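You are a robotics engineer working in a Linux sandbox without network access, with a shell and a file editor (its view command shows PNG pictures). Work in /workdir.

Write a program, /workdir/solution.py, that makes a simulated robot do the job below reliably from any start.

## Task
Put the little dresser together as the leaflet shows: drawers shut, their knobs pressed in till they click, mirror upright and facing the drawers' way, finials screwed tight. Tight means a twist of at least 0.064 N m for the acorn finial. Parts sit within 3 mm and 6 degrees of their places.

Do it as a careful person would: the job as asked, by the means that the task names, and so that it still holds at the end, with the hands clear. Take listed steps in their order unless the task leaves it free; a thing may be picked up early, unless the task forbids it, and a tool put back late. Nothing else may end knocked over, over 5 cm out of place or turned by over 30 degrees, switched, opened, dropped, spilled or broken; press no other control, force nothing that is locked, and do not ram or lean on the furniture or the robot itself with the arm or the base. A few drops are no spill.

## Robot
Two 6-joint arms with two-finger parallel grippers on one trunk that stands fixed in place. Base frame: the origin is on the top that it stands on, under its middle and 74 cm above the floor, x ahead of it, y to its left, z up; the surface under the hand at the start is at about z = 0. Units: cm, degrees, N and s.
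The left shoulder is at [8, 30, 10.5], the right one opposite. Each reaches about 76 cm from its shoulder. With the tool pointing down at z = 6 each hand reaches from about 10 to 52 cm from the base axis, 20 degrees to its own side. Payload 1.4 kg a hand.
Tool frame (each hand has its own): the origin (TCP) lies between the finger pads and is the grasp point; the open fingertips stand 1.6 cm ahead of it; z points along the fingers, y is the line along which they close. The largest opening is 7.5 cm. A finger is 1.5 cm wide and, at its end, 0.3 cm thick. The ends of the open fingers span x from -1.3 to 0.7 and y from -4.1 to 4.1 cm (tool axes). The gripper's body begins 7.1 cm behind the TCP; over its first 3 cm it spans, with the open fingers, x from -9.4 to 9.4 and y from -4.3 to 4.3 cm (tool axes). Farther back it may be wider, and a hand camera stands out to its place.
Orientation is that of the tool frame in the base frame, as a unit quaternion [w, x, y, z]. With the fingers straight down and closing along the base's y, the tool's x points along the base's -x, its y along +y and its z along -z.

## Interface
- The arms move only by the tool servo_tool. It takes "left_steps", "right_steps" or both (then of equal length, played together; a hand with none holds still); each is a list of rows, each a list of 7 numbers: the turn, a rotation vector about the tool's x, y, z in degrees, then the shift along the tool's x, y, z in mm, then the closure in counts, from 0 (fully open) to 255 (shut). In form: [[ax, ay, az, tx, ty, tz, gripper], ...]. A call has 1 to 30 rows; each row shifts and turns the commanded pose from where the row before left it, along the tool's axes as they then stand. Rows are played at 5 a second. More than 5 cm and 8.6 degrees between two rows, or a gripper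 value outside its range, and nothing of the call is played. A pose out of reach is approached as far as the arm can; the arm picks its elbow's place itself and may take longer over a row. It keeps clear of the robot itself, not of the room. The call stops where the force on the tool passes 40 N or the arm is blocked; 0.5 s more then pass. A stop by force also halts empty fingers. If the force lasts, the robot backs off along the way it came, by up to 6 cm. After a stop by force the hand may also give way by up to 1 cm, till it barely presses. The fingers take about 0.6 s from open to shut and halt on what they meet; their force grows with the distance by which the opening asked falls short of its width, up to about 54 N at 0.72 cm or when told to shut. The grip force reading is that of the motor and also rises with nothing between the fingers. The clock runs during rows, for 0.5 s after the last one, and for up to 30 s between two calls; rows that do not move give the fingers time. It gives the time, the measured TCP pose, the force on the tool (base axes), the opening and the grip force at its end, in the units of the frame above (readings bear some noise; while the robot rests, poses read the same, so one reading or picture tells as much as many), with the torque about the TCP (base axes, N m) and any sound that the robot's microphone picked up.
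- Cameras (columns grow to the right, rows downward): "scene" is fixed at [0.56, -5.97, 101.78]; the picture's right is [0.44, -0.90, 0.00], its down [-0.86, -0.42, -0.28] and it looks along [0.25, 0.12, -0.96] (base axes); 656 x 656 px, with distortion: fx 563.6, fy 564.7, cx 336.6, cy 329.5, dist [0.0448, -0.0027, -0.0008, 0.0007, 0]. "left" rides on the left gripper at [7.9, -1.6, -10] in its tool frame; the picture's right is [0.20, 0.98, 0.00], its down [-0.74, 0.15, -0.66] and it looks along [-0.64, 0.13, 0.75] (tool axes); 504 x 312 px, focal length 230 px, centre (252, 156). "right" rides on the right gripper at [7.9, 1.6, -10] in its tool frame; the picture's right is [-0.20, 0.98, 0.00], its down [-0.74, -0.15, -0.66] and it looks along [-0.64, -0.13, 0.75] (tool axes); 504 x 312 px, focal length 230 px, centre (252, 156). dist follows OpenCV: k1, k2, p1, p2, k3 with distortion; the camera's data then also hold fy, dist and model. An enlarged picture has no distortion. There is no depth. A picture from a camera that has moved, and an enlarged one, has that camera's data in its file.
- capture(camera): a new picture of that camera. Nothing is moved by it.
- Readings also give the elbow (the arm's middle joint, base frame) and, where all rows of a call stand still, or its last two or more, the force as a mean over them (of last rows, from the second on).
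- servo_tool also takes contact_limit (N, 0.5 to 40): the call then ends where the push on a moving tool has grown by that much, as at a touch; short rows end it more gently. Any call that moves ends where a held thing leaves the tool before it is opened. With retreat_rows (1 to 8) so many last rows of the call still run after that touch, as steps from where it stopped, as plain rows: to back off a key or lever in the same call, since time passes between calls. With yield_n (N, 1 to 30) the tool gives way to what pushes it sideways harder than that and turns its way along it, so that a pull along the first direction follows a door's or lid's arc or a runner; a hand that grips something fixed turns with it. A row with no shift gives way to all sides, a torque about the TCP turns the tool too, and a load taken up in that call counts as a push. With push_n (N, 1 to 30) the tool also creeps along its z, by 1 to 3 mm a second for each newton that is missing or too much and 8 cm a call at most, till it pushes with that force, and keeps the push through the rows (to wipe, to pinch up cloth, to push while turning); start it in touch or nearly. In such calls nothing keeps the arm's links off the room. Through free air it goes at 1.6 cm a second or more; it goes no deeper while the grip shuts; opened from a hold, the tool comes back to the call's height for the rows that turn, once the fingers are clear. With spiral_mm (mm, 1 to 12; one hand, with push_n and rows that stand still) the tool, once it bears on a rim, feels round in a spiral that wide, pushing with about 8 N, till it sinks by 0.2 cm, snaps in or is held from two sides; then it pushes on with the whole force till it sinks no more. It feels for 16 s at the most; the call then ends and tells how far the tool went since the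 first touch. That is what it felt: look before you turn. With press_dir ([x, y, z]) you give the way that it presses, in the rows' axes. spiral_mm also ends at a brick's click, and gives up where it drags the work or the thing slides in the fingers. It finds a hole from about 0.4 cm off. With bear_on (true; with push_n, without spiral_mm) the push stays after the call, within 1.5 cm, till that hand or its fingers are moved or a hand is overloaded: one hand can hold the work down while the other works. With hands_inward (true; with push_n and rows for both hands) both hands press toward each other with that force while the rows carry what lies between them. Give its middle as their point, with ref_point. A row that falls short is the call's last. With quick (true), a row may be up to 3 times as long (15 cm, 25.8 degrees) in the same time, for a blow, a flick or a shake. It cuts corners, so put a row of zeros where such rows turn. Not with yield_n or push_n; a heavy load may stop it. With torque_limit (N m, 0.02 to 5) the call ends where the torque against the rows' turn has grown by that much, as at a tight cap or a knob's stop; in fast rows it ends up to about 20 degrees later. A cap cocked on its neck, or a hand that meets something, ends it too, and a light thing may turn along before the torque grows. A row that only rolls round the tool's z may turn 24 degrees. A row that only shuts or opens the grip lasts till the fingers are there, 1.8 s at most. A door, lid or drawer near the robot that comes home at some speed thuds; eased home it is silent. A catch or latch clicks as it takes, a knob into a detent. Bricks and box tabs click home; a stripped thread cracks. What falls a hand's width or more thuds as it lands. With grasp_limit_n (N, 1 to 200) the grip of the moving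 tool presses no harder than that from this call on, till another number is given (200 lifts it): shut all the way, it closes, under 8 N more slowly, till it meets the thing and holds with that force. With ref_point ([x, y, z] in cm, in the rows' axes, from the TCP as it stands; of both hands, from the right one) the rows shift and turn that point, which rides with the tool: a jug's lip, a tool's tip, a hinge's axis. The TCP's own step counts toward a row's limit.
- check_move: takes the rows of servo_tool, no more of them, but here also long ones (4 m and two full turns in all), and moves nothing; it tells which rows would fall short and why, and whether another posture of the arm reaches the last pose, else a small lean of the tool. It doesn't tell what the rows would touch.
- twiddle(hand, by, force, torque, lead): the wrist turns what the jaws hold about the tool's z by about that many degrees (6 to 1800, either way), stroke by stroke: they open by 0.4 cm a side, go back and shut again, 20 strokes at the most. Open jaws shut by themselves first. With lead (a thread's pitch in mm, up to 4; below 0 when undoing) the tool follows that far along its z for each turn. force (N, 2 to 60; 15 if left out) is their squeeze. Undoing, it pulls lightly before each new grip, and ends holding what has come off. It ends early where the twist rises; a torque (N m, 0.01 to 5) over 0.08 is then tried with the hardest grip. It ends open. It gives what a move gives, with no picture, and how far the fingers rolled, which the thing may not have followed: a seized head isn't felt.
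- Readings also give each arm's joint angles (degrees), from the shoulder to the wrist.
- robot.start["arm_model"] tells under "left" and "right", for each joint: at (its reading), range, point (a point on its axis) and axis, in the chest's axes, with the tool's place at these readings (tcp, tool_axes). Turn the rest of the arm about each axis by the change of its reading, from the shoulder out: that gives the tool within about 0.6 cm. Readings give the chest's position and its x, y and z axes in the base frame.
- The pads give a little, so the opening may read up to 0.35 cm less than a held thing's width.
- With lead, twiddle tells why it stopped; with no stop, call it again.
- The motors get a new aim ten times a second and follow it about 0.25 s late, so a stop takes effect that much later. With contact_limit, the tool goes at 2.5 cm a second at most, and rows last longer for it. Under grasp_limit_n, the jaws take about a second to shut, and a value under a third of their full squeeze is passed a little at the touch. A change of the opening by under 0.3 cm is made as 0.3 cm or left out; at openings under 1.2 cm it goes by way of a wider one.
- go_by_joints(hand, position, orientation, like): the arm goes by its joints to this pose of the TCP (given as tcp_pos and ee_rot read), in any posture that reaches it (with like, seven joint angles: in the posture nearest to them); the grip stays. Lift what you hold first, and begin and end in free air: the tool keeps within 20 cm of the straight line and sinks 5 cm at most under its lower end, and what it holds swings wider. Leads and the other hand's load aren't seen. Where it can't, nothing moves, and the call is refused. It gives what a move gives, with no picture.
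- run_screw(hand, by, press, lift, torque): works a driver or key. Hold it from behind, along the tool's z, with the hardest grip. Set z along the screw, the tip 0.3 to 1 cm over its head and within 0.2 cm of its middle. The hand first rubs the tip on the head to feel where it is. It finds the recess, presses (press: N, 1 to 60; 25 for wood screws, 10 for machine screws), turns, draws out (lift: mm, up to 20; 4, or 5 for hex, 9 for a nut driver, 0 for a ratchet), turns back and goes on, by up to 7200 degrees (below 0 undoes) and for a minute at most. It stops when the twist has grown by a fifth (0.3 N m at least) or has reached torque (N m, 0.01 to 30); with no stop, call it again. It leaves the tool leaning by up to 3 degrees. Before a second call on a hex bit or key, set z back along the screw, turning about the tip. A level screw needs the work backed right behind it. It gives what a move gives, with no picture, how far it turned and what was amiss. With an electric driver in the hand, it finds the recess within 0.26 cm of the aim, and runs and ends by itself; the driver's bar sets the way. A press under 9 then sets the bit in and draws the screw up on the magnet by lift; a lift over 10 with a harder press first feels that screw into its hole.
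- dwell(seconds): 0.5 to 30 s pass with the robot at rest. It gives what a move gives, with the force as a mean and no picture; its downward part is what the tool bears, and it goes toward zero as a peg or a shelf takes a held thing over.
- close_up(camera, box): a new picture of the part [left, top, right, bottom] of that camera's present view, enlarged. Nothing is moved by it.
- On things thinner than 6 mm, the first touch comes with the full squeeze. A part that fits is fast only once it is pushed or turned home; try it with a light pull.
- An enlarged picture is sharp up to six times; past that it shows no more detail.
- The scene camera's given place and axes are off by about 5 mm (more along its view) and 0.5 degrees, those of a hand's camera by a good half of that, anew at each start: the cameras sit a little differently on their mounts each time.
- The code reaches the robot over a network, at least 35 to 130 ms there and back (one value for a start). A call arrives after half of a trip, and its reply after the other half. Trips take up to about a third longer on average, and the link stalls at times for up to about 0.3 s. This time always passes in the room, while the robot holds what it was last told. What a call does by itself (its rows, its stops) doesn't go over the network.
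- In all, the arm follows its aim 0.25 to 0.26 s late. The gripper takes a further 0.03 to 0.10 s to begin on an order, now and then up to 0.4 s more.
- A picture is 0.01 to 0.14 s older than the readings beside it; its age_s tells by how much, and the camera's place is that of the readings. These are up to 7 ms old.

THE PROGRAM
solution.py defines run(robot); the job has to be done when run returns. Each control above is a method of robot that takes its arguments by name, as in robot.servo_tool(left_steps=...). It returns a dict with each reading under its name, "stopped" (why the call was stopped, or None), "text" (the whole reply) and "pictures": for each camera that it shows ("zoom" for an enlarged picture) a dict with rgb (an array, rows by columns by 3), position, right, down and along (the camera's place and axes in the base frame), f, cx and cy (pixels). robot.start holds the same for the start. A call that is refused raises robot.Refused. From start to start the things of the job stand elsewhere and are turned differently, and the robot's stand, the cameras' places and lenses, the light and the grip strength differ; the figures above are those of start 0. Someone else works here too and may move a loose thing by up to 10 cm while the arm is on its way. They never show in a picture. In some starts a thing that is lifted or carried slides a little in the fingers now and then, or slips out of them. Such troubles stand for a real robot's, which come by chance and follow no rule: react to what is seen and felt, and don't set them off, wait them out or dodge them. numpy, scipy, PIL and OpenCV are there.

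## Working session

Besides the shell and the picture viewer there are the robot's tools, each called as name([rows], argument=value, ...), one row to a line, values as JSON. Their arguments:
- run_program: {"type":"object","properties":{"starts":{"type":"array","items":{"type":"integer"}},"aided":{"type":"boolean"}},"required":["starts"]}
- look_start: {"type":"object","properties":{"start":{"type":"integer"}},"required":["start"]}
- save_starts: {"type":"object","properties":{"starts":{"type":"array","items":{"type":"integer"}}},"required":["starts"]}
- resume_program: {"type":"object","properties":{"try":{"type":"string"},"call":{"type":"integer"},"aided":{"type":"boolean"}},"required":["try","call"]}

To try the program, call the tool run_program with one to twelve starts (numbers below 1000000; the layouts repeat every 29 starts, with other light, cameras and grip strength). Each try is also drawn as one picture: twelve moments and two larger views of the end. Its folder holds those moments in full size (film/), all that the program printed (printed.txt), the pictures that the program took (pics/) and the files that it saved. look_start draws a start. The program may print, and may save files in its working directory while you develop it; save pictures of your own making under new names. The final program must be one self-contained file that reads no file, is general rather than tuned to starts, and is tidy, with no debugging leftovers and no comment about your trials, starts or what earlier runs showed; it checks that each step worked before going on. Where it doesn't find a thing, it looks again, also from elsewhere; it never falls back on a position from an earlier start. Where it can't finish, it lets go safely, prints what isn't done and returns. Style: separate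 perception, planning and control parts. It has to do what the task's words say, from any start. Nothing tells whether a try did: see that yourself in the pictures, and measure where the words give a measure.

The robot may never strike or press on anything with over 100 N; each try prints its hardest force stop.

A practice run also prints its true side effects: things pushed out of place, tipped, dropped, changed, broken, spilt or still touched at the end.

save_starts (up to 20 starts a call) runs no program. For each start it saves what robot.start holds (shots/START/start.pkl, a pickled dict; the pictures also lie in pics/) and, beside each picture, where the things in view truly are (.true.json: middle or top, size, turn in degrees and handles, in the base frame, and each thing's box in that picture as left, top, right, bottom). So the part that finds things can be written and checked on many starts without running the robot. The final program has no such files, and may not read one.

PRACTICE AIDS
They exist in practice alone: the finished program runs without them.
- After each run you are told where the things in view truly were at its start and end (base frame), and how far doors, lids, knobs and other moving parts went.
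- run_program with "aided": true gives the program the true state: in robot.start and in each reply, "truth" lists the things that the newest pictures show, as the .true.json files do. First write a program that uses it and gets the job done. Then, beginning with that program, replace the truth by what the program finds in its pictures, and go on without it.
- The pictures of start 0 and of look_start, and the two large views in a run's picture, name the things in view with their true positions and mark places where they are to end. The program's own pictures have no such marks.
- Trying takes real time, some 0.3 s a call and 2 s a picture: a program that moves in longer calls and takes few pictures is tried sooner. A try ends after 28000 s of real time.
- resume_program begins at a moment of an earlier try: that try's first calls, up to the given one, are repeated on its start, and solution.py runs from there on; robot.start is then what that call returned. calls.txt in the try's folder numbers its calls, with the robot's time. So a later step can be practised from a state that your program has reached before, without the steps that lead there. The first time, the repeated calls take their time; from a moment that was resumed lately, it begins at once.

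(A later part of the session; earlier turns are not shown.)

```bash
cd /workdir; cat src/45_planner.py
```

```text
LIFT = 3.2
REST = np.array([0.0, -28.0, 22.0, -24.0, 0.0, 0.0])

# The table, the arms' foot plates and the wall in the base frame; what stands behind the board in its frame.
FURNITURE = np.vstack([MAST, [((-30, -90, -9), (110, 90, 0)), ((1, 20, 0), (9.5, 40, 0.5)), ((1, -40, 0), (9.5, -20, 0.5)),
                              ((-30, 44.5, 0), (110, 90, 90))]])
BACKDROP = np.array([((-50, 15.8, 0), (-10, 40, 11.5))]
                    + [((-12, 15.8 + step, 0), (48, 40, 2.67 * (step + 1))) for step in range(10)], float)
# The room in which the hung mirror's lower half swings, in the chest's frame.
MIRROR_SWING = np.array([((-6.7, -0.3, CHEST_TOP), (6.7, 4.5, 14.0)), ((-6.7, 0.6, 14.0), (6.7, 3.6, 17.0))])


class Choice:
    """A hand, a grip, and the part's poses when it is taken and when it is let go."""

    def __init__(self, score, hand, grip, start, end):
        self.score, self.hand, self.grip, self.start, self.end = score, hand, grip, start, end


def best_of(choices):
    return max(choices, key=lambda choice: choice.score, default=None)


class Planner:
    """Chooses grips, viewpoints and routes among the things on the bench."""

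    SPARE = 1.4

    def __init__(self, bench):
        self.bench, self.hands, self.failures = bench, bench.link.hands, []

    def failed(self, hand, tools):
        """How often things have gone wrong for a hand at about each of some poses of its tool."""
        return sum((np.linalg.norm(tools[..., :3, 3] - tool[:3, 3], axis=-1) < 2)
                   & (np.sum(tools[..., :3, :3] * tool[:3, :3], (-1, -2)) > 1 + 2 * np.cos(np.radians(14)))
                   for other, tool in self.failures if other is hand)

    def obstacles(self, without=()):
        bench, held = self.bench, [hand.load for hand in self.hands]
        found = [(np.eye(4), FURNITURE), (bench.board.pose, BACKDROP)]
        if not bench.chest.known:
            found.append((bench.board.pose, np.array([((-18, -17, 0), (18, 15, 9.5))], float)))
        if bench.swings(bench.mirror) and bench.mirror not in without:
            found.append((bench.chest.pose, MIRROR_SWING))
        return found + [(part.pose, part.kind.boxes) for part in bench.known() if part not in without and part not in held]

    def room(self, hand, gap=None, without=(), touchable=(), alone=False):
        """The room for a hand as it is now. With alone, it is empty and the other arm is taken to be at rest."""
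        resting = hand.other.body.guarded(REST[None], 4.0)[0]
        others, guarded = (resting, resting) if alone else (hand.other.bulk(), hand.other.as_read())
        load = None if alone or not hand.load else moved_beads(hand.load.local[None], hand.load.kind.beads)[0]
        return Room(hand.body, self.obstacles(tuple(without) + tuple(touchable)), others, hand.gap if gap is None else gap,
                    load, [(part.pose, part.kind.boxes) for part in touchable], hand.offsets, guarded)

    def rate(self, hand, part, grips, frames, present=False, ample=0.6, least=3.0):
        """How well each grip suits each of some poses of the part; below zero, not at all.

        Present, it lies there now. Ample is the gap wished for, least the slack needed; below zero, the tool may lean."""
        tools = np.array(frames)[None] @ np.array([grip.tool for grip in grips]).reshape(-1, 1, 4, 4)
        slack = hand.slack(tools)
        widths = np.broadcast_to(np.array([grip.width for grip in grips])[:, None], slack.shape)
        scores = np.full(slack.shape, -99.0)
        for width in np.unique(widths):
            chosen = (widths == width) & (slack > least) & (tools[..., 2, 2] < 0.1)
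            if chosen.any():
                room = self.room(hand, width + self.SPARE, alone=True, without=[part] * (not present or part.kind.turned))
                gaps = room.clearance(hand.reach(tools[chosen]))
                if present:
                    fingers = moved_beads(tools[chosen], finger_beads(width - PAD_GIVE))
                    gaps = np.minimum(gaps, box_gaps(fingers, self.obstacles([part])))
                scores[chosen] = np.where(gaps > ample / 10, 3 + 0.6 * np.minimum(gaps / ample, 1) + np.minimum(slack[chosen], 15) / 30, -99)
        far = np.linalg.norm(tools[..., :2, 3] - hand.kinematics.points[0, :2], axis=-1)
        scores -= part.kind.turned * tools[..., 2, 1] ** 2 + 0.15 * (1 + tools[..., 2, 2]) + far / 60
        return scores - 1.4 * self.failed(hand, tools)

    @staticmethod
    def spun(part, frame, lying):
        """The poses that are as good as a given one. A turned part that lies is taken from its sides."""
        if not part.kind.turned:
            return [frame]
        if not lying or abs(frame[2, 2]) > 0.9:
            return [frame @ turn(EZ, spin) for spin in range(0, 360, 15)]
        level = np.degrees(np.arctan2(frame[2, 1], frame[2, 0]))
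        return [frame @ turn(EZ, level + half + lean) for half in (0, 180) for lean in (0, -15, 15, -30, 30)]

    def takings(self, hand, part, grips, start=None):
        """Those grips with which a hand can take and lift a part where it lies, or at a start; with their scores and poses."""
        starts = self.spun(part, part.pose if start is None else start, True)
        scores = self.rate(hand, part, grips, starts, start is None)
        usable = np.flatnonzero(scores.max(1) > 0)
        lifted = self.rate(hand, part, [grips[i] for i in usable], shift(z=LIFT + 0.6) @ starts, ample=1.6, least=-2.0)
        return {grips[i]: (row.max(), starts[row.argmax()]) for i, row in zip(usable, np.minimum(scores[usable], lifted)) if row.max() > 0}

    def endings(self, hand, part, grips, ends, setting_down=False):
        """Each of the grips that suits all of some poses of a part, with its score and the last of those poses."""
        variants = [self.spun(part, end, setting_down) for end in ends]
        least = 7.0 if part.kind is FINIAL and not setting_down else 3.0
        total = np.min([self.rate(hand, part, grips, frames, least=least) for frames in variants], 0)
        return [(grips[index], total[index, variant], variants[-1][variant]) for index, variant in zip(*np.nonzero(total > 0))]

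    @staticmethod
    def paired(hand, takings, endings, liking=None):
        """Choices that join a taking with an ending. Liking rates the tool's last pose; far below zero, it rules it out."""
        choices = [Choice(score + takings[grip][0] - grip.cost + (liking(end @ grip.tool) if liking else 0), hand, grip, takings[grip][1], end)
                   for grip, score, end in endings if grip in takings]
        return [choice for choice in choices if choice.score > -9]

    def choose(self, part, ends, hands, liking=None):
        """The best way to take a part from where it lies through other poses, if any, with one grip; or None."""
        choices = []
        for hand in hands:
            takings = self.takings(hand, part, part.kind.grips)
            endings = self.endings(hand, part, list(takings), ends) if ends else [(grip, *found) for grip, found in takings.items()]
            choices += self.paired(hand, takings, endings, liking)
        return best_of(choices)

    def pick_corner(self, hand, seat):
        """Lets that corner of a held part lead which suits the arm best."""
        def ease(lean):
            seat.lean = lean
            tool = seat.tool(seat.depth + 0.6, 1, 1)
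            return hand.slack(tool) + 5 * min(room.clearance(hand.kinematics.solve(tool))[0], 1)

        room = self.room(hand, alone=True)
        seat.lean = max([seat.lean * (a, b, 1) for a in (1, -1) for b in (1, -1)], key=ease)

    def go_on(self, hand, ends, liking=None, setting_down=False):
        """The best way for a hand to bring its load through some poses with the grip that it has; or None."""
        grip = copy.copy(hand.load.kind.grips[0])
        grip.tool, grip.width = inverse(hand.load.local), hand.gap + 0.1
        return best_of(self.paired(hand, {grip: (0, None)}, self.endings(hand, hand.load, [grip], ends, setting_down), liking))

    def drop_off(self, hand):
        """Where a hand can set its load down with the grip that it has; or None."""
        for places in self.places(hand.load):
            choice = best_of(filter(None, (self.go_on(hand, [shift(z=3) @ place, place], None, True) for place in places)))
            if choice:
                return choice.end
        return None

    def swing(self, hand, finial, gap):
        """The widest clockwise swing of a hand about a finial, as poses of the tool about the middle of its head."""
        room, head, best = self.room(hand, gap, without=[finial], alone=True), apply(finial.pose, finial.kind.head), []
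        for tilt in (45, 52, 60):
            poses = np.array([turn(EZ, -spin) @ Grip(np.zeros(3), EY, -tilt, 1.0, 0, 0).tool for spin in range(0, 360, 5)])
            joints = hand.kinematics.solve(pose(head) @ poses)
            free = (hand.slack(pose(head) @ poses) > 7) & (np.abs(joints[:, 4]) < 70)
            free[free] = room.clearance(joints[free]) > 0.3
            for start in np.flatnonzero(free & ~np.roll(free, 1)):
                best = max(best, list(np.roll(poses, -start, 0)[:np.argmin(np.roll(free, -start))]), key=len)
        return best

    def places(self, part, zones=()):
        """Lists of poses in which a part can be set down outside some zones: in its holders, then on each open spot."""
        bench, kind = self.bench, part.kind
        others = [(other.pose, other.kind.boxes) for other in bench.known() if other not in (part, bench.board)]
        spots = sorted(itertools.product((0, -6, 6, -13, 13, -20, 20, -27, 27, -33, 33), (-12.5, -7, -1, 5, 11)),
                       key=lambda spot: abs(spot[0]) + 0.6 * spot[1])
        groups = [([home for other, home, *_ in KIT if other is kind and kind is not POST], 0.5, others)]
        groups += [([shift(x, y, BOARD_TOP) @ attitude for attitude in kind.headings(45)], 2.4,
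                    others + [(bench.board.pose, BOARD.boxes[1:])]) for x, y in spots]
        for homes, margin, obstacles in groups:
            frames = bench.board.pose @ np.reshape(homes, (-1, 4, 4))
            spheres = moved_beads(frames, kind.beads)
            free = (box_gaps(spheres, obstacles) > margin) & (box_gaps(spheres, zones) > 0) & bench.support(spheres[..., :3]).all(1)
            yield [frame for frame in frames[free] if np.max(distance(frame, part.pose) / np.array([1, 20])) > 1]

    def station(self, part, ends=None, hands=(), liking=None, zones=()):
        """How to move a part to a place outside some zones, from which one of some hands can bring it to its ends; or None."""
        kind = part.kind
        here = {hand: self.takings(hand, part, kind.grips + kind.rough_grips) for hand in self.hands}
        there = {hand: self.endings(hand, part, kind.grips, ends) for hand in hands}
        for places in self.places(part, zones) if any(here.values()) else []:
            choices = []
            for place in places:
                first = best_of(choice for hand, takings in here.items() for choice in self.paired(
                    hand, takings, self.endings(hand, part, list(takings), [shift(z=3) @ place, place], True)))
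                second = first and best_of(choice for hand, endings in there.items() for choice in self.paired(
                    hand, self.takings(hand, part, list({ending[0]: 0 for ending in endings}), place), endings, liking))
                if second or first and not hands:
                    first.score += second.score if second else 0
                    choices.append(first)
            if choices:
                return best_of(choices)
        return None

    def sweep(self, part):
        """A hand, and two poses of its shut fingers that push a lying finial to where it is easier to take; or None."""
        turns = np.array([tool_at((0, 0, 0), heading, tilt) @ turn(EZ, roll) @ pose(-FINGERTIP)
                          for heading in range(0, 360, 20) for tilt in range(0, 41, 10) for roll in range(0, 360, 30)])
        best = (0, None)
        for hand, way in itertools.product(self.hands, [turn(EZ, yaw)[:3, 0] for yaw in range(0, 360, 30)]):
            track = np.c_[part.middle + np.outer(np.arange(1, 6), way), np.full(5, 0.9)]
            places = [part.middle + along * way - 0.45 * EZ for along in (-2.8, -0.8, 1.2, 3.2)]
            tools = np.array([pose(place) @ turns for place in places + [places[0] + 2 * EZ, places[2] + 2 * EZ]])
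            tools, room = tools[:, hand.slack(tools).min(0) > 4], self.room(hand, 0.0, without=[part], alone=True)
            if tools.size and box_gaps(track[None], room.obstacles)[0] > 0 and bead_gaps(track, hand.spheres()[0][:2]) > 0:
                gaps = np.array([room.clearance(joints) for joints in hand.kinematics.solve(tools)])
                scores = (gaps.min(0) > 0.15) * (1 + gaps[4:].min(0))
                if scores.max() > 0:
                    grips = sum(len(self.takings(taker, part, part.kind.grips, pose(5 * way) @ part.pose)) for taker in self.hands)
                    best = max(best, (scores.max() + np.log1p(grips), (hand, tools[[0, 3], scores.argmax()])), key=lambda entry: entry[0])
        return best[1]

    def vantage(self, hand, points, spheres=np.zeros((2, 0, 4)), **wishes):
        """A posture, clear of some spheres, from which a hand's camera sees some points; or None."""
        target, kinematics = np.mean(points, 0), hand.kinematics
        bearing = np.degrees(np.arctan2(*(target - kinematics.points[0])[1::-1]))
        turns = np.array([turn(EZ, bearing + heading) @ turn(EX, lean) @ tool_at((0, 0, 0), 0, tilt)
                          for heading in range(-120, 121, 15) for lean in (-30, 0, 30) for tilt in range(-30, 61, 15)])
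        spots = apply(hand.camera.local, [far * unit((right, down, 1)) for far in (18, 22, 27, 34)
                                          for right in (-0.5, 0, 0.5) for down in (-0.38, -0.15)])
        tools = np.repeat(turns, len(spots), 0)
        tools[:, :3, 3] = target - np.einsum('nab,mb->nma', turns[:, :3, :3], spots).reshape(-1, 3)
        joints = np.vstack([hand.posture, kinematics.solve(tools)])
        moves = np.abs(joints - hand.posture).max(1)
        scores = np.where(joints[:, 2] > -45, 0.15 * (moves < 0.1) - moves / 300, np.nan)
        room = self.room(hand)
        room.reserve(*spheres)
        return self._best_view(hand, room, joints, scores, points, spheres[0], **wishes)

    def brace(self, hand, seat, spheres, force, blind=2.0, across=None):
        """A posture in which a hand's shut fingers bear on the chest's top and its camera sees a seat.

        For a seat in the front, the fingers stand behind it, so that a push there cannot turn the chest."""
        chest, frontal = self.bench.chest, abs(seat.way_in[2]) < 0.5
        line = apply(inverse(chest.pose), seat.entry)[0] * frontal
        spots = [(line + aside, y, CHEST_TOP) for aside in (0, -2.5, 2.5, -5, 5, -8, 8, -10, 10) for y in (-3.5, -1.5, 0.3, 3.4, 4.5)
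                 if abs(line + aside) < (10.5 if y < -1 or y > 4 else 6) and (frontal or y < -1)]
        turns = [turn(EZ, heading) @ turn(EX, lean) @ tool_at((0, 0, 0), 0, tilt) for heading in range(0, 360, 15)
                 for lean in range(-30, 31, 10) for tilt in range(-30, 31, 10)]
        tools = np.array([chest.pose @ pose(spot) @ turned @ pose(-FINGERTIP) for spot in spots for turned in turns])
        joints = hand.kinematics.solve(tools)
        scores = -0.3 * frontal * np.repeat(np.abs(np.array(spots)[:, 0] - line), len(turns)) - 4 * (1 + tools[:, 2, 2])
        scores -= 1.4 * self.failed(hand, tools)
        scores[hand.slack(tools) < 9] = np.nan
        room = self.room(hand, 0.0, touchable=[chest])
        room.force, toward = -force * EZ, seat.way_in if frontal else None
        room.reserve(*spheres)
        found = (self._best_view(hand, room, joints, scores, seat.landmarks(), spheres[0], across, toward, blind, margin)
                 for margin in (1.6, 1.0, 0.5))
        return next((posture for posture in found if posture is not None), None)

    def _best_view(self, hand, room, joints, scores, points, spheres, across=None, toward=None, blind=9.0, margin=1.6):
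        """Of some postures with their scores, the free one with the best view of some points, past some spheres.

        The view is better near, at right angles to the directions across and along toward. Blind is the cost of none at all."""
        points, kinematics = np.asarray(points), hand.kinematics
        usable = (kinematics.slack(joints) > 3) & (joints[:, 1] > -35) & np.isfinite(scores)
        usable[usable] = room.roughly(joints[usable]) > margin + 0.2
        joints, scores = joints[usable], scores[usable]
        tools = kinematics.forward(joints)
        cameras = tools @ hand.camera.local
        rays = points.mean(0) - cameras[:, :3, 3]
        far, rays = np.linalg.norm(rays, axis=1), unit(rays)
        right, down, ahead = np.einsum('nab,nma->bnm', cameras[:, :3, :3], points - cameras[:, None, :3, 3])
        outside = (np.abs(right) > 0.8 * ahead) | (np.abs(down + 0.2 * ahead) > 0.36 * ahead)
        scores = scores - far / 14 - blind * outside.mean(1) - 2 * (np.abs(joints[:, 0]) > 100)
        scores -= 0 if across is None else 1.5 * np.sum((rays @ unit(np.atleast_2d(across)).T) ** 2, 1)
        scores += 0 if toward is None else 1.5 * rays @ unit(toward)
        order, best = np.argsort(-scores)[:1500], (-np.inf, None)
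        screens, fingers = np.vstack([*hand.other.spheres(), spheres]), finger_beads(room.gap)
        for batch in np.array_split(order, len(order) // 80 + 1):
            if len(batch) and scores[batch[0]] > best[0]:
                for index in batch[room.clearance(joints[batch]) > margin][::2]:
                    if scores[index] > best[0]:
                        hiding = np.vstack([screens, moved_beads(tools[index, None], fingers)[0]])
                        best = max(best, (scores[index] + 2.5 * (self._seen(cameras[index, :3, 3], points, hiding) - 1), index))
        return None if best[1] is None else joints[best[1]]

    def _seen(self, eye, points, screens):
        """The share of the points that nothing hides from an eye."""
        far, rays = np.linalg.norm(points - eye, axis=1), unit(points - eye)
        standing = [part for part in self.bench.known() if part not in [hand.load for hand in self.hands]]
        return np.mean(np.minimum(cast(standing, eye, rays)[0] + 0.5, screened(screens, eye, rays)) > far)

    def work_zones(self, route):
        """The room that the chest sweeps along a route, and that the hands need round it at the end."""
        frames = [self.bench.chest.pose] + route
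        return [(frame, np.array([((-12.3, -6.6, -1), (12.3, 6.6, 9))])) for frame in frames[::2]] + [
            (frames[-1], np.array([((-14.5, -17.5, -1), (14.5, 8.5, 9))]))]

    def chest_route(self):
        """Poses that lead the chest, clear of the kit, to where both arms can work on it; none if it is there."""
        bench, board = self.bench, self.bench.board.pose
        local = inverse(board) @ bench.chest.pose
        now = np.r_[local[:2, 3], yaw_of(local)]
        ahead = float(np.clip(apply(inverse(board), (35, board[1, 3], 0))[1], -3, 7))
        outline = np.array([(x, y, 1.5, 0) for x in np.linspace(-11.4, 11.4, 17) for y in np.linspace(-5.7, 5.7, 9)
                            if abs(x) > 11 or abs(y) > 5.5])
        obstacles = [(part.pose, part.kind.boxes) for part in bench.known() if bench.board in part.chain()]

        def frames(states):
            return np.array([board @ flat(x, y, BOARD_TOP, yaw) for x, y, yaw in states])

        def leg(a, b):
            return list(np.linspace(a, b, int(max(norm(b[:2] - a[:2]) / 0.7, abs(b[2] - a[2]) / 4)) + 2)[1:])

        def cramped(states):
            return 10 * np.sum(1.2 - box_gaps(moved_beads(frames(states), outline), obstacles, 1.2))

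        def unhandy(state):
            return 0.3 * abs(state[0]) + cramped([state])

        goal = min((np.array([x, ahead, 0.0]) for x in (0, -1, -2, -3)), key=unhandy)
        if abs(now[2]) < 6 and abs(now[0] - goal[0]) < 2 and -0.8 < now[1] - goal[1] < 2 and unhandy(now) < unhandy(goal) + 1.5:
            return []
        routes = []
        for yaw in {0.0, 360.0 * np.sign(now[2]) * (abs(now[2]) > 140)}:
            for x, y in itertools.product((-3, -1.5, 0, 1.5), (-3, 0, 3)):
                for share in (0.0, 0.4):
                    marks = [now, np.r_[x, y, now[2] + share * (yaw - now[2]) / 2], np.r_[x, y, yaw - share * (yaw - now[2]) / 2],
                             np.r_[goal[:2], yaw]]
                    routes.append(sum((leg(a, b) for a, b in zip(marks, marks[1:])), []))
            routes.append(leg(now, np.r_[goal[:2], yaw]))
        return list(frames(min(routes, key=lambda states: len(states) + 2 * cramped(states[::2]))))

    def drag(self, route):
        """The hand and grip that can lead the chest farthest along a route, with the poses that it reaches."""
        chest, best = self.bench.chest, (0, None)
        grips = [grip for grip in chest.kind.grips if grip.tool[2, 2] < -0.999 and grip.tool[2, 3] > 9.3]
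        for hand, grip in itertools.product(self.hands, grips):
            tools = np.array([chest.pose] + route) @ grip.tool
            gaps = self.room(hand, grip.width + self.SPARE, without=[chest], alone=True).clearance(hand.kinematics.solve(tools))
            slack = hand.slack(tools)
            count = int(np.argmin(np.r_[(gaps > 1.0) & (slack > 5), False])) - 1
            score = count + min(gaps[:count + 1].min(initial=9), 3) / 6 + min(slack[:count + 1].min(initial=40), 40) / 80
            if count > 0 and score > best[0]:
                best = score, Choice(score, hand, grip, chest.pose, route[:count])
        return best[1]
```

```bash
cd /workdir; sed -n 1,300p src/55_skills.py
```

```text
class Worker:
    """Moves that need both the eyes and the hands: going, looking, taking and putting in."""

    def __init__(self, robot):
        self.link = Link(robot)
        self.bench = Bench(self.link)
        self.planner, self.seat, self.dropped = Planner(self.bench), None, []

    @contextlib.contextmanager
    def trying(self, hand, tool):
        """If what is done at a pose of the tool goes wrong, the planner is to prefer others from then on."""
        self.planner.failures.append((hand, tool))
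        yield
        self.planner.failures.pop()

    def travel(self, hand, goal, insist=True):
        """Goes round everything to a posture. If need be, the other arm makes way."""
        self.unbrace(hand)
        if insist and not hand.other.load:
            self.make_way(hand, [hand.kinematics.forward(goal)], 1.0)
        for margin, yielding in ((1.5, False), (1.5, True), (0.8, False)):
            if yielding and not (insist and not hand.other.load and self.rest(hand.other)):
                continue
            way = self.planner.room(hand).path(hand.posture, goal, margin)
            if way is not None:
                with contextlib.suppress(Guarded):
                    return hand.follow(way[1:], 0.8)
        raise Barred(f'the {hand.side} arm found no free way')

    def rest(self, hand):
        """Draws an arm back over its own base. Tells whether it had to move."""
        self.unbrace(hand)
        if np.abs(hand.posture - REST).max() < 5:
            return False
        self.travel(hand, REST, insist=False)
        return True

    def open_up(self, hand, gap):
        """Sets the gap of an empty hand, after taking it to where there is room for that."""
        self.unbrace(hand)
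        back = self.planner.room(hand, gap).way_out(hand.posture, 1.6) if gap > hand.gap + 0.3 else None
        if back is not None and back.any():
            hand.glide(pose(back) @ hand.pose, pace=0.4)
        hand.set_gap(gap)

    def make_way(self, hand, tools, margin=4.0):
        """Sends the other arm to rest unless it is well clear of where a hand is to work."""
        joints = hand.kinematics.solve(np.array(tools))
        if bead_gaps(np.concatenate(hand.body.spheres(joints, hand.gap)[:3], 1), hand.other.bulk()).min() < margin:
            self.rest(hand.other)

    def watch(self, hand, points, **wishes):
        """Takes a hand's camera to where it sees some points. Tells whether it got to such a place."""
        goal = self.planner.vantage(hand, points, **wishes)
        with contextlib.suppress(Barred):
            if goal is not None and np.abs(goal - hand.posture).max() > 0.2:
                self.travel(hand, goal, insist=False)
            return goal is not None
        return False

    def look(self, hands, subjects, points=None, wide=True, doubt=1.0, also=(), least=0.33):
        """Measures some parts in new pictures, and some more if they show. Tells whether any was seen, and all of the first."""
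        views = [self.bench.view(hand) for hand in hands if wide]
        views += [view for view in (self.bench.close_view(hand, points) for hand in hands if points is not None) if view]
        parts = list(dict.fromkeys([*subjects, *also]))
        for part in parts:
            part.loosen(doubt)
        seen = self.bench.measure(views, parts, least) if views else []
        return bool(seen) and set(subjects) <= set(seen)

    def free_hands(self, point):
        """The hands that hold nothing, the one nearer to a point first."""
        return sorted((hand for hand in self.link.hands if not hand.load), key=lambda hand: norm(hand.kinematics.points[0] - point))

    def inspect(self, part):
        """Looks at a part from close above, to be sure of it and of how it lies. Tells whether it is there."""
        bench, thought = self.bench, (part.parent, part.local, part.play)
        for hand, toward in itertools.product(self.free_hands(part.middle), (-EZ, EY - EZ)):
            if not self.watch(hand, np.vstack([part.surroundings(1.5), part.surroundings(-0.5)]), toward=2 * toward):
                continue
            wide = bench.view(hand)
            if part.parent is bench.board and part.kind in (RAIL, MIRROR):
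                bench.try_leans(part, [wide])
            part.loosen(3)
            least = 0.5 if part.parent or part.kind.turned else 0.65
            if part in bench.measure([wide], [part], least) or bench.find(part, [wide], part.middle, 6):
                if not part.kind.turned or part not in bench.loose():
                    return True
                close = bench.close_view(hand, part.surroundings(0.8))
                if close and (bench.lodge(part) or bench.orient(part, [close]) > 0.6):
                    part.loosen(4 if part.play else 1)
                    if part in bench.measure([wide, close], [part], 0.5):
                        return True
            part.known, (part.parent, part.local, part.play) = True, thought
        part.known = False
        return False

    def search(self, part):
        """Looks for a part with every camera from afar, then in its holders, then over each stretch of the bench in turn."""
        bench, last, shunned, part.known = self.bench, part.middle, [], False
        for hand in self.link.hands:
            self.rest(hand)
        if self.spot(part, bench.all_views(), bench.board.middle, 48, shunned):
            return
        for frame, play in bench.holders(part):
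            part.ride(bench.board, frame, play)
            if self.inspect(part):
                return
        if self.spot(part, bench.overhead_views((-40, -12)), apply(bench.board.pose, (0, -26, 0)), 46, shunned):
            return
        stretches = apply(bench.board.pose, [(x, y, 0) for x in (0, 18, -18, 35, -35) for y in (-14, -1, 12, -32)])
        for middle in sorted(stretches, key=lambda point: norm(point - last)):
            hand = self.free_hands(middle)[0]
            if (self.watch(hand, middle + 7 * np.array([EX, -EX, EY, -EY]), toward=-2 * EZ)
                    and self.spot(part, [bench.view(hand)], middle, 18, shunned)):
                return
        raise Trouble(f'the {part.name} was not found')

    def spot(self, part, views, middle, radius, shunned):
        """Inspects what looks like a part in some views, near a point. False leads join the shunned places."""
        self.bench.measure(views)
        views = [view.frozen() for view in views]
        for _ in range(3):
            if not self.bench.find(part, views, middle, radius, shunned):
                break
            shunned.append(part.middle)
            if self.inspect(part):
                return True
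        return False

    def locate(self, part):
        """Makes sure of where a part lies, unless it hangs."""
        if not (self.bench.swings(part) or part.known and self.inspect(part)):
            self.search(part)

    def review(self):
        """Looks whether the loose things are still where they were, and finds those that are not. Returns the ones that moved."""
        places = {part: part.middle for part in self.bench.missing(self.bench.loose())}
        for part in places:
            self.locate(part)
        return [part for part, place in places.items() if norm(part.middle - place) > 1.5]

    def take(self, part, choice, force=30):
        """Closes a hand on a part."""
        hand, grip = choice.hand, choice.grip
        with self.trying(hand, choice.start @ grip.tool):
            self.approach(part, choice)
            self.close_on(hand, part, grip, force)
        held = inverse(hand.pose) @ part.pose
        axis, point = held[:3, :3] @ grip.axis, apply(held, grip.point)
        held = shift(y=-point[1]) @ turn_about(point, np.cross(axis, EY), angle_between(axis, EY)) @ held
        part.ride(hand.node, hand.pose @ held, ((0.2, 0.08, 0.2), (1.5, 3.0, 1.5)), inverse(held))
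        hand.load = part

    def approach(self, part, choice):
        """Brings the open fingers round a part, looking at it, and at what else may have been moved, on the way.

        The hung mirror may be hidden by a post or a finial, which then guides the hand."""
        hand, grip = choice.hand, choice.grip
        part.place(choice.start)
        planned = part.pose
        for first in (True, False):
            self.make_way(hand, [planned @ grip.tool])
            self.open_up(hand, grip.width + self.planner.SPARE)
            back = self.planner.room(hand).retreat(hand.kinematics.solve(planned @ grip.tool), 3.5)
            self.travel(hand, hand.reach(pose(back) @ planned @ grip.tool))
            postures = np.array([hand.joints, hand.other.joints])
            for moved in self.review() if first else []:
                raise Trouble(f'the {moved.name} has been moved')
            if np.abs(postures - [hand.joints, hand.other.joints]).max() < 1:
                break
            part.place(planned)
        subjects, also = ([], [part] + self.bench.posts + self.bench.finials) if self.bench.swings(part) else ([part], [])
        for first in (True, False):
            near = apply(part.pose, grip.point + 2.2 * np.array(list(itertools.product((-1, 1), repeat=3))))
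            if not self.look([hand], subjects, near if not first or part.kind.turned else None, first, 1.0 if first else 0.4, also, 0.48):
                self.locate(part)
                raise Trouble(f'the {part.name} is not where it was')
            if first:
                hand.glide(pose(unit(back) * max(norm(back) - 1.6, 1.9)) @ part.pose @ grip.tool)
        hand.settle(part.pose @ grip.tool, tolerance=0.15 if part.kind.turned else 0.2, tries=3 + 2 * part.kind.turned)

    def close_on(self, hand, part, grip, force):
        """Shuts the fingers on a part, above what it lies on. Their gap tells if they have caught a knob's holder instead."""
        gap = hand.gap
        for rise in (0.05, 0.1, 0.2, 0.3):
            shut = moved_beads(hand.pose[None], finger_beads(grip.width - PAD_GIVE))
            if box_gaps(shut, self.planner.obstacles([part]))[0] < 0.2 + 0.08 * (part.kind is KNOB):
                hand.glide(shift(z=rise) @ part.pose @ grip.tool)
        hand.set_gap(0, force)
        for _ in range(3):
            if part.kind is KNOB and part.parent is self.bench.board and hand.gap > grip.width - 0.075:
                hand.set_gap(round(gap, 1))
                higher = shift(z=0.17) @ hand.pose
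                hand.settle(higher, tolerance=0.07)
                hand.set_gap(0, force)
        if not -0.55 < hand.gap - grip.width < 0.3:
            self.let_go(hand, grip.width)
            self.locate(part)
            raise Trouble(f'the fingers missed the {part.name}')

    def lift(self, hand):
        """Raises what a hand has taken, gently at first in case the fingers have caught something fixed."""
        low, name = hand.pose, hand.load.name
        for rise, pace, least in ((1.5, 0.2, -0.5), (LIFT, 0.3, 1.2)):
            hand.glide(shift(z=rise) @ low, pace=pace, free=False)
            moved = (hand.pose - low)[:3, 3]
            if moved[2] < least or norm(moved[:2]) > 0.8 + 0.3 * moved[2]:
                self.planner.failures.append((hand, low))
                hand.glide(low, pace=0.2, free=False)
                self.let_go(hand)
                raise Trouble(f'the {name} would not lift')
        hand.settle(shift(z=LIFT + min(self.bench.follow_load(hand), 1.5)) @ low, tolerance=0.5, tries=2)

    def let_go(self, hand, width=None, retreat=None):
        """Opens the fingers a little and draws them off whatever they held, through some poses if given."""
        part, hand.load = hand.load, None
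        if part and part.parent is hand.node and not self.bench.lodge(part):
            part.lay(self.bench.resting(part))
        hand.relax()
        hand.set_gap(min((width or hand.gap + 0.2) + self.planner.SPARE, OPEN))
        hand.glide(*retreat or [pose(self.planner.room(hand).retreat(hand.posture, 2.0)) @ hand.pose], pace=0.4)

    def set_down(self, hand, end):
        """Lowers a hand's load into a pose, and lets go once it is down."""
        part = hand.load

        def tool(rise):
            return shift(z=rise) @ end @ inverse(part.local)

        with self.trying(hand, tool(0)):
            self.make_way(hand, [tool(0)])
            self.travel(hand, hand.reach(tool(LIFT)))
            self.bench.follow_load(hand)
            if not any(self.look([hand], [part], part.corners, doubt=doubt) for doubt in (1, 4)):
                raise Trouble(f'the {part.name} is not in the hand as it should be')
            hand.settle(tool(2.5), apply(end, part.shape.middle), 0.15, 3)
            hand.glide(tool(0.5), pace=0.15, free=False)
            if norm((hand.pose - tool(0.5))[:3, 3]) < 0.5:
                hand.settle(tool(0.5), tolerance=0.12)
            hand.glide(tool(-0.05), pace=0.08, free=False)
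            for sway in (0.2, 0.5):
                if (hand.pose - tool(0))[2, 3] > 0.45:
                    hand.press(tool(0), -2.0 * EZ, part.middle, sway, 14)
                    hand.relax()
            if (hand.pose - tool(0))[2, 3] > 0.6:
                hand.glide(tool(LIFT), free=False)
                raise Trouble(f'the {part.name} would not go down')
        part.lay(end)
        self.bench.lodge(part)
        self.let_go(hand)

    def move(self, part, choice):
        """Takes a part and sets it down elsewhere."""
        self.take(part, choice)
        self.lift(choice.hand)
        self.set_down(choice.hand, choice.end)

    def nudge(self, part):
        """Pushes a finial out of a place where no grip fits."""
        plan, thought = part.kind is FINIAL and self.planner.sweep(part), part.middle
        if not plan:
            for other in self.bench.loose():
                if norm(other.middle - thought) < 13:
                    self.locate(other)
            raise Trouble(f'the {part.name} cannot be brought into reach')
        hand, tools = plan
        self.make_way(hand, tools)
        self.unbrace(hand)
        hand.set_gap(0, 15)
        self.travel(hand, hand.reach(shift(z=2.5) @ tools[0]))
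        if self.look([hand], [part], part.surroundings(1.5), least=0.48):
            start, end = shift(*(part.middle - thought)[:2]) @ tools
            hand.glide(shift(z=2.0) @ start, start)
            hand.glide(end, pace=0.06, free=False)
            part.lay(pose((end - start)[:3, 3] * 0.7) @ part.pose)
            hand.glide(shift(z=3.0) @ blend(start, end, 0.85))

    def put_away(self, hand):
        """Sets a hand's load down on a free place. Tells whether there is one that suits the grip."""
        end = self.planner.drop_off(hand)
        if end is not None:
            self.set_down(hand, end)
        return end is not None

    def pick_up(self, part, ends, hands, liking, force):
        """Gets a part into a hand, with a grip that suits some poses. If need be, it is first set down elsewhere."""
        for hand in self.link.hands:
            choice = hand.load is part and hand in hands and self.planner.go_on(hand, ends, liking)
            if choice:
                return choice
            if hand.load and not self.put_away(hand):
                raise Trouble(f'there is no place for the {hand.load.name}')
        for _ in range(4):
            if not part.known or part.parent is None:
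                self.locate(part)
            choice = self.planner.choose(part, ends, hands, liking)
            if choice:
```

```bash
cd /workdir; sed -n 300,530p src/55_skills.py; ls dev/src_053 dev/src_052; ls -la src; ls dev/e6*; diff -r src dev/src_052 | grep -c '^[<>]'
```

```text
            if choice:
                self.take(part, choice, force)
                self.lift(choice.hand)
                return choice
            choice = self.planner.station(part, ends, hands, liking, self.planner.work_zones([])[:1])
            if choice:
                self.move(part, choice)
            else:
                self.nudge(part)
        raise Trouble(f'no grip suits the {part.name}')

    def fetch(self, seat, hands, hover, until, liking=None, force=30, before=0.0):
        """Carries a part to its line, or so far before that, hover short of the seat. The grip lets it go in as far as until."""
        choice = self.pick_up(seat.part, seat.stages(hover, until, before), hands, liking, force)
        hand, self.seat, seat.until = choice.hand, seat, until
        seat.local = seat.local @ inverse(seat.pose(until)) @ choice.end
        if seat.cornered:
            self.planner.pick_corner(hand, seat)
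        self.make_way(hand, [seat.tool(short) for short in (hover, until)])
        goal = seat.stages(hover, until, before)[0] @ inverse(seat.part.local)
        with self.trying(hand, goal):
            if distance(hand.pose, goal)[0] < 3.5 and distance(hand.pose, goal)[1] < 15:
                hand.glide(goal)
            else:
                self.travel(hand, hand.reach(goal))
        self.bench.follow_load(hand)
        return hand

    @staticmethod
    def swept(hand, tools, gap, force=np.zeros(3)):
        """Spheres that fill an arm at some poses of its tool: as they lie, and as the robot reads or, at a last push, commands them."""
        joints = hand.reach(tools)
        read = joints - hand.offsets.at(tools)
        read = np.vstack([read, read[-1] + hand.kinematics.bending(read[-1], force)])
        return np.concatenate(hand.body.spheres(joints, gap)[:3], 1).reshape(-1, 4), hand.body.guarded(read, gap).reshape(-1, 4)

    def watch_entry(self, hand, seat, **wishes):
        """Brings the other hand's camera to where it sees a held part enter."""
        ahead = self.swept(hand, [seat.tool(seat.depth + 0.6, 1, 1), seat.tool(0)], hand.gap + 1.5)
        self.watch(hand.other, seat.landmarks(), spheres=ahead, **wishes)

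    def brace(self, hand, seat, spheres, force, **wishes):
        """Holds the chest down with a hand's shut fingers, clear of some spheres. Tells whether there is room to."""
        self.unbrace(hand)
        if hand.gap > 0.2:
            hand.set_gap(0, 15)
        goal = self.planner.brace(hand, seat, spheres, force, **wishes)
        if goal is None:
            return False
        local = inverse(self.bench.chest.pose) @ hand.kinematics.forward(goal)
        self.travel(hand, hand.reach(shift(z=2.0) @ self.bench.chest.pose @ local), insist=False)
        if not self.look([hand], [self.bench.chest]) and self.bench.missing([self.bench.chest]):
            raise Trouble('the chest is not where it was')
        hand.bracing = self.bench.chest.pose @ local
        hand.glide(hand.bracing, pace=0.12, free=False)
        spot = apply(hand.bracing, FINGERTIP)
        for push in (6, force):
            hand.press(hand.bracing, -push * EZ, spot, rows=6)
            if norm(apply(hand.pose, FINGERTIP) - spot) > 0.9:
                raise Trouble('the fingers find no hold on the chest')
        return True

    @staticmethod
    def unbrace(hand):
        if hand.bracing is not None:
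            hand.bracing = None
            hand.relax()
            hand.glide(shift(z=2.0) @ hand.pose, pace=0.3)

    def check(self, seat, first=False):
        """Measures a part against its seat with both hands' cameras."""
        subjects = [seat.part] + (self.bench.posts if seat.part is self.bench.mirror else [seat.base])
        carriers = [node for node in seat.base.chain() if node is not self.bench.board]
        if seat.base in self.bench.posts:
            carriers += self.bench.posts + [self.bench.mirror]
        if self.look(self.link.hands, subjects, seat.landmarks(1.2), first, 1.0 if first else 0.5, carriers):
            return
        for hand in self.link.hands:
            if hand.load is seat.part:
                self.bench.follow_load(hand)
        if not self.look(self.link.hands, subjects, seat.landmarks(1.2), True, 3.0, carriers):
            raise Trouble(f'the {seat.part.name} or its seat is not where it was')

    def size_up(self, hand, seat):
        """Measures a held part before it goes in, and sets it down again if the fingers would be in its way."""
        self.check(seat, first=True)
        if box_gaps(moved_beads(seat.tool(seat.until)[None], finger_beads(hand.gap)), self.planner.obstacles())[0] < 0.1:
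            self.unbrace(hand.other)
            self.put_away(hand)
            raise Trouble(f'the {seat.part.name} sits badly in the hand')

    def line_up(self, hand, seat, *stage, tolerance=0.1):
        """Brings a held part to a stage of its way, in free air."""
        for _ in range(3):
            hand.settle(seat.tool(*stage), apply(seat.pose(*stage), seat.tip), tolerance, 3)
            self.check(seat)
            aim = seat.pose(*stage)
            miss = apply(aim, seat.tip) - apply(seat.part.pose, seat.tip)
            if norm(np.cross(miss, seat.way_in)) < 1.3 * tolerance and norm(miss) < 0.25 and seat.part.angle_to(aim) < 2:
                break

    def enter(self, hand, seat, force, firm):
        """Lets a held part find its opening, with a light push that sways more and more, and a firm one once it sinks.

        A turned part that misses is then offered nearer or farther, for that is what the hand's camera tells least well."""
        self.size_up(hand, seat)
        turned = seat.part.kind.turned
        for farther in (0, 0, -0.3, 0.25, -0.45, 0.4, -0.15, 0.1):
            if turned:
                seat.offset = farther * unit((seat.entry - hand.camera.pose[:3, 3]) @ seat.pose()[:3, :3] * (1, 1, 0))
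            self.line_up(hand, seat, seat.depth + 0.35, 1, 1)
            hand.glide(seat.tool(seat.depth - 0.15, 1, 1), pace=0.06, free=False)
            for sway in (0.1, 0.25, 0.45):
                if seat.short() > seat.depth - 0.28:
                    hand.press(seat.tool(min(seat.short(), seat.depth) - 0.2, turned), force * seat.way_in, seat.entry, sway, 14)
            if seat.depth - seat.catch - 0.15 < seat.short() < seat.depth - 0.12:
                hand.press(seat.tool(seat.depth - seat.catch - 0.3, turned), firm * seat.way_in, seat.entry, 0.1, 12)
            if self.caught(hand, seat):
                return
        raise Trouble(f'the {seat.part.name} would not go in')

    def hook_in(self, hand, seat, force, forces=()):
        """Lands a held part on its leading corner, draws that against the walls, sinks it and sets the part straight.

        With further forces, it is pushed home as well."""
        self.size_up(hand, seat)
        for share in (0.4, 0.3, 0.5) * 3:
            self.line_up(hand, seat, seat.depth + 0.6, 1, 1, tolerance=0.12)
            tip, down = apply(seat.pose(seat.depth), seat.tip), force * seat.way_in
            drawing = -share * force * seat.pose()[:3, :3] @ seat.inward
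            hand.glide(seat.tool(seat.depth - 0.3, 1, 1), pace=0.06, free=False)
            hand.press(seat.tool(seat.depth - 0.35, 1, 1), 0.4 * down, tip, rows=5)
            hand.press(seat.tool(seat.depth - 0.4, -0.4, 1), 0.4 * down + drawing, tip, rows=10)
            for stage, sway in (((seat.depth - 0.6, -0.4, 1), 0.2), ((seat.depth - 0.7, -0.4, 0), 0.1)):
                if norm(seat.aside()) < 0.8:
                    hand.press(seat.tool(*stage), down + 0.7 * drawing, tip, sway, 14)
            if self.caught(hand, seat):
                if not forces or self.push_home(hand, seat, forces):
                    return
                self.draw_back(hand, seat)
        raise Trouble(f'the {seat.part.name} would not go in')

    def caught(self, hand, seat):
        """Tells whether a held part has found its opening. If not, it is drawn back.

        A finial that does not sit just as it should on its stud is first looked at from another side as well."""
        self.check(seat)
        if seat.part.kind is FINIAL and not (seat.caught and seat.short() > 0.55 and norm(seat.aside()) < 0.25):
            self.watch_entry(hand, seat, across=[seat.entry - hand.other.camera.pose[:3, 3], EZ])
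            self.check(seat, first=True)
        if seat.caught:
            return True
        self.draw_back(hand, seat)
        return False

    @staticmethod
    def draw_back(hand, seat):
        hand.relax()
        hand.glide(pose((seat.short(seat.tip) - seat.depth - 0.5) * seat.way_in) @ hand.pose, pace=0.12, free=False)

    def push_home(self, hand, seat, forces):
        """Pushes a held part on, harder and harder. Tells whether it is then seen in its place."""
        for force in forces:
            hand.press(seat.tool(-0.05), force * seat.way_in, seat.entry, 0.15, 12)
            self.check(seat)
            if seat.short() < (0.1 if force < 10 else 0.2) or seat.short() > seat.depth - 0.2:
                break
        return seat.short() < 0.3 and seat.part.angle_to(seat.pose()) < 3.5

    def leave(self, hand, seat, retreat=None):
        """Lets go of a part in its seat."""
        seat.part.ride(seat.base, seat.pose(max(seat.short(), 0)), seat.play, pose(seat.mouth))
        self.let_go(hand, retreat=retreat)

    def stroke(self, hand, finial, swing, squeeze):
        """Grips a finial, swings round it, opens and comes back. Returns the torque at the end of the swing, or None if it missed."""
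        tools, gap, torque = pose(apply(finial.pose, finial.kind.head)) @ np.array(swing), hand.gap, None
        hand.settle(tools[0], tolerance=0.22, tries=2)
        try:
            hand.set_gap(0, squeeze)
            if hand.gap > 2.0:
                hand.glide(*tools[1:], pace=1.1, free=False)
                torque = np.mean([self.link.call('dwell', seconds=0.5)[hand.side + '_moment'][2] for _ in range(1 + 2 * (squeeze > 10))])
        finally:
            hand.set_gap(round(gap, 1))
        if torque is not None:
            hand.glide(*tools[::-1], pace=1.3)
        return torque

    def lose(self, part):
        """Notes that a part has fallen and has to be searched for."""
        part.lay(self.bench.resting(part))
        part.known = False
        self.dropped.append(part)

    def ease_off(self):
        """Takes all strain off the hands, and draws them and their loads back from the dresser."""
        for hand in sorted(self.link.hands, key=lambda hand: hand.bracing is not None):
            if hand.bracing is not None:
                self.planner.failures.append((hand, hand.bracing))
            for action in (Hand.relax, self.unbrace, self.free_load):
                with contextlib.suppress(Trouble):
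                    action(hand)

    def free_load(self, hand):
        """Gets a hand's load out of its seat. The chest is let go, and so is a finial on its stud, which would pull the post along."""
        part, seat = hand.load, self.seat
        if part is self.bench.chest:
            self.let_go(hand)
        elif part and hand.gap < 0.3:
            hand.load = None
            self.lose(part)
        elif part and seat and seat.part is part and -1 < seat.short() < seat.depth + 1 and norm(seat.aside()) < 1.5:
            with contextlib.suppress(Trouble):
                self.check(seat, first=True)
            if part.kind is FINIAL and seat.caught:
                self.leave(hand, seat)
            elif seat.short() < seat.depth + 0.3:
                self.draw_back(hand, seat)

    def recover(self, afresh):
        """Sees how things stand after trouble. Afresh, what the hands hold, bar the mirror, is set down to be taken anew."""
        self.ease_off()
        self.bench.follow_board()
        while self.dropped:
            self.search(self.dropped.pop())
        self.review()
        for hand in self.link.hands:
            if afresh and hand.load not in (None, self.bench.mirror):
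                self.put_away(hand)
dev/src_052:

dev/src_053:
total 200
drwxr-xr-x 2 agent agent  4096 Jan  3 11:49 .
drwxr-xr-x 8 agent agent  4096 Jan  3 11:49 ..
-rw-r--r-- 1 agent agent   552 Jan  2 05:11 00_head.py
-rw-r--r-- 1 agent agent  7083 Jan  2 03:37 10_geom.py
-rw-r--r-- 1 agent agent  5376 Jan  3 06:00 20_shapes.py
-rw-r--r-- 1 agent agent  7918 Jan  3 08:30 25_kit.py
-rw-r--r-- 1 agent agent 22258 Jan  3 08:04 30_vision.py
-rw-r--r-- 1 agent agent 20266 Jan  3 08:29 35_bench.py
-rw-r--r-- 1 agent agent 20483 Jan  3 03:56 40_plan.py
-rw-r--r-- 1 agent agent 21888 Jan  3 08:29 45_planner.py
-rw-r--r-- 1 agent agent 19479 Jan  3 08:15 50_control.py
-rw-r--r-- 1 agent agent 27539 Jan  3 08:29 55_skills.py
-rw-r--r-- 1 agent agent 22011 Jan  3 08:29 60_job.py
dev/e6.py
0
```

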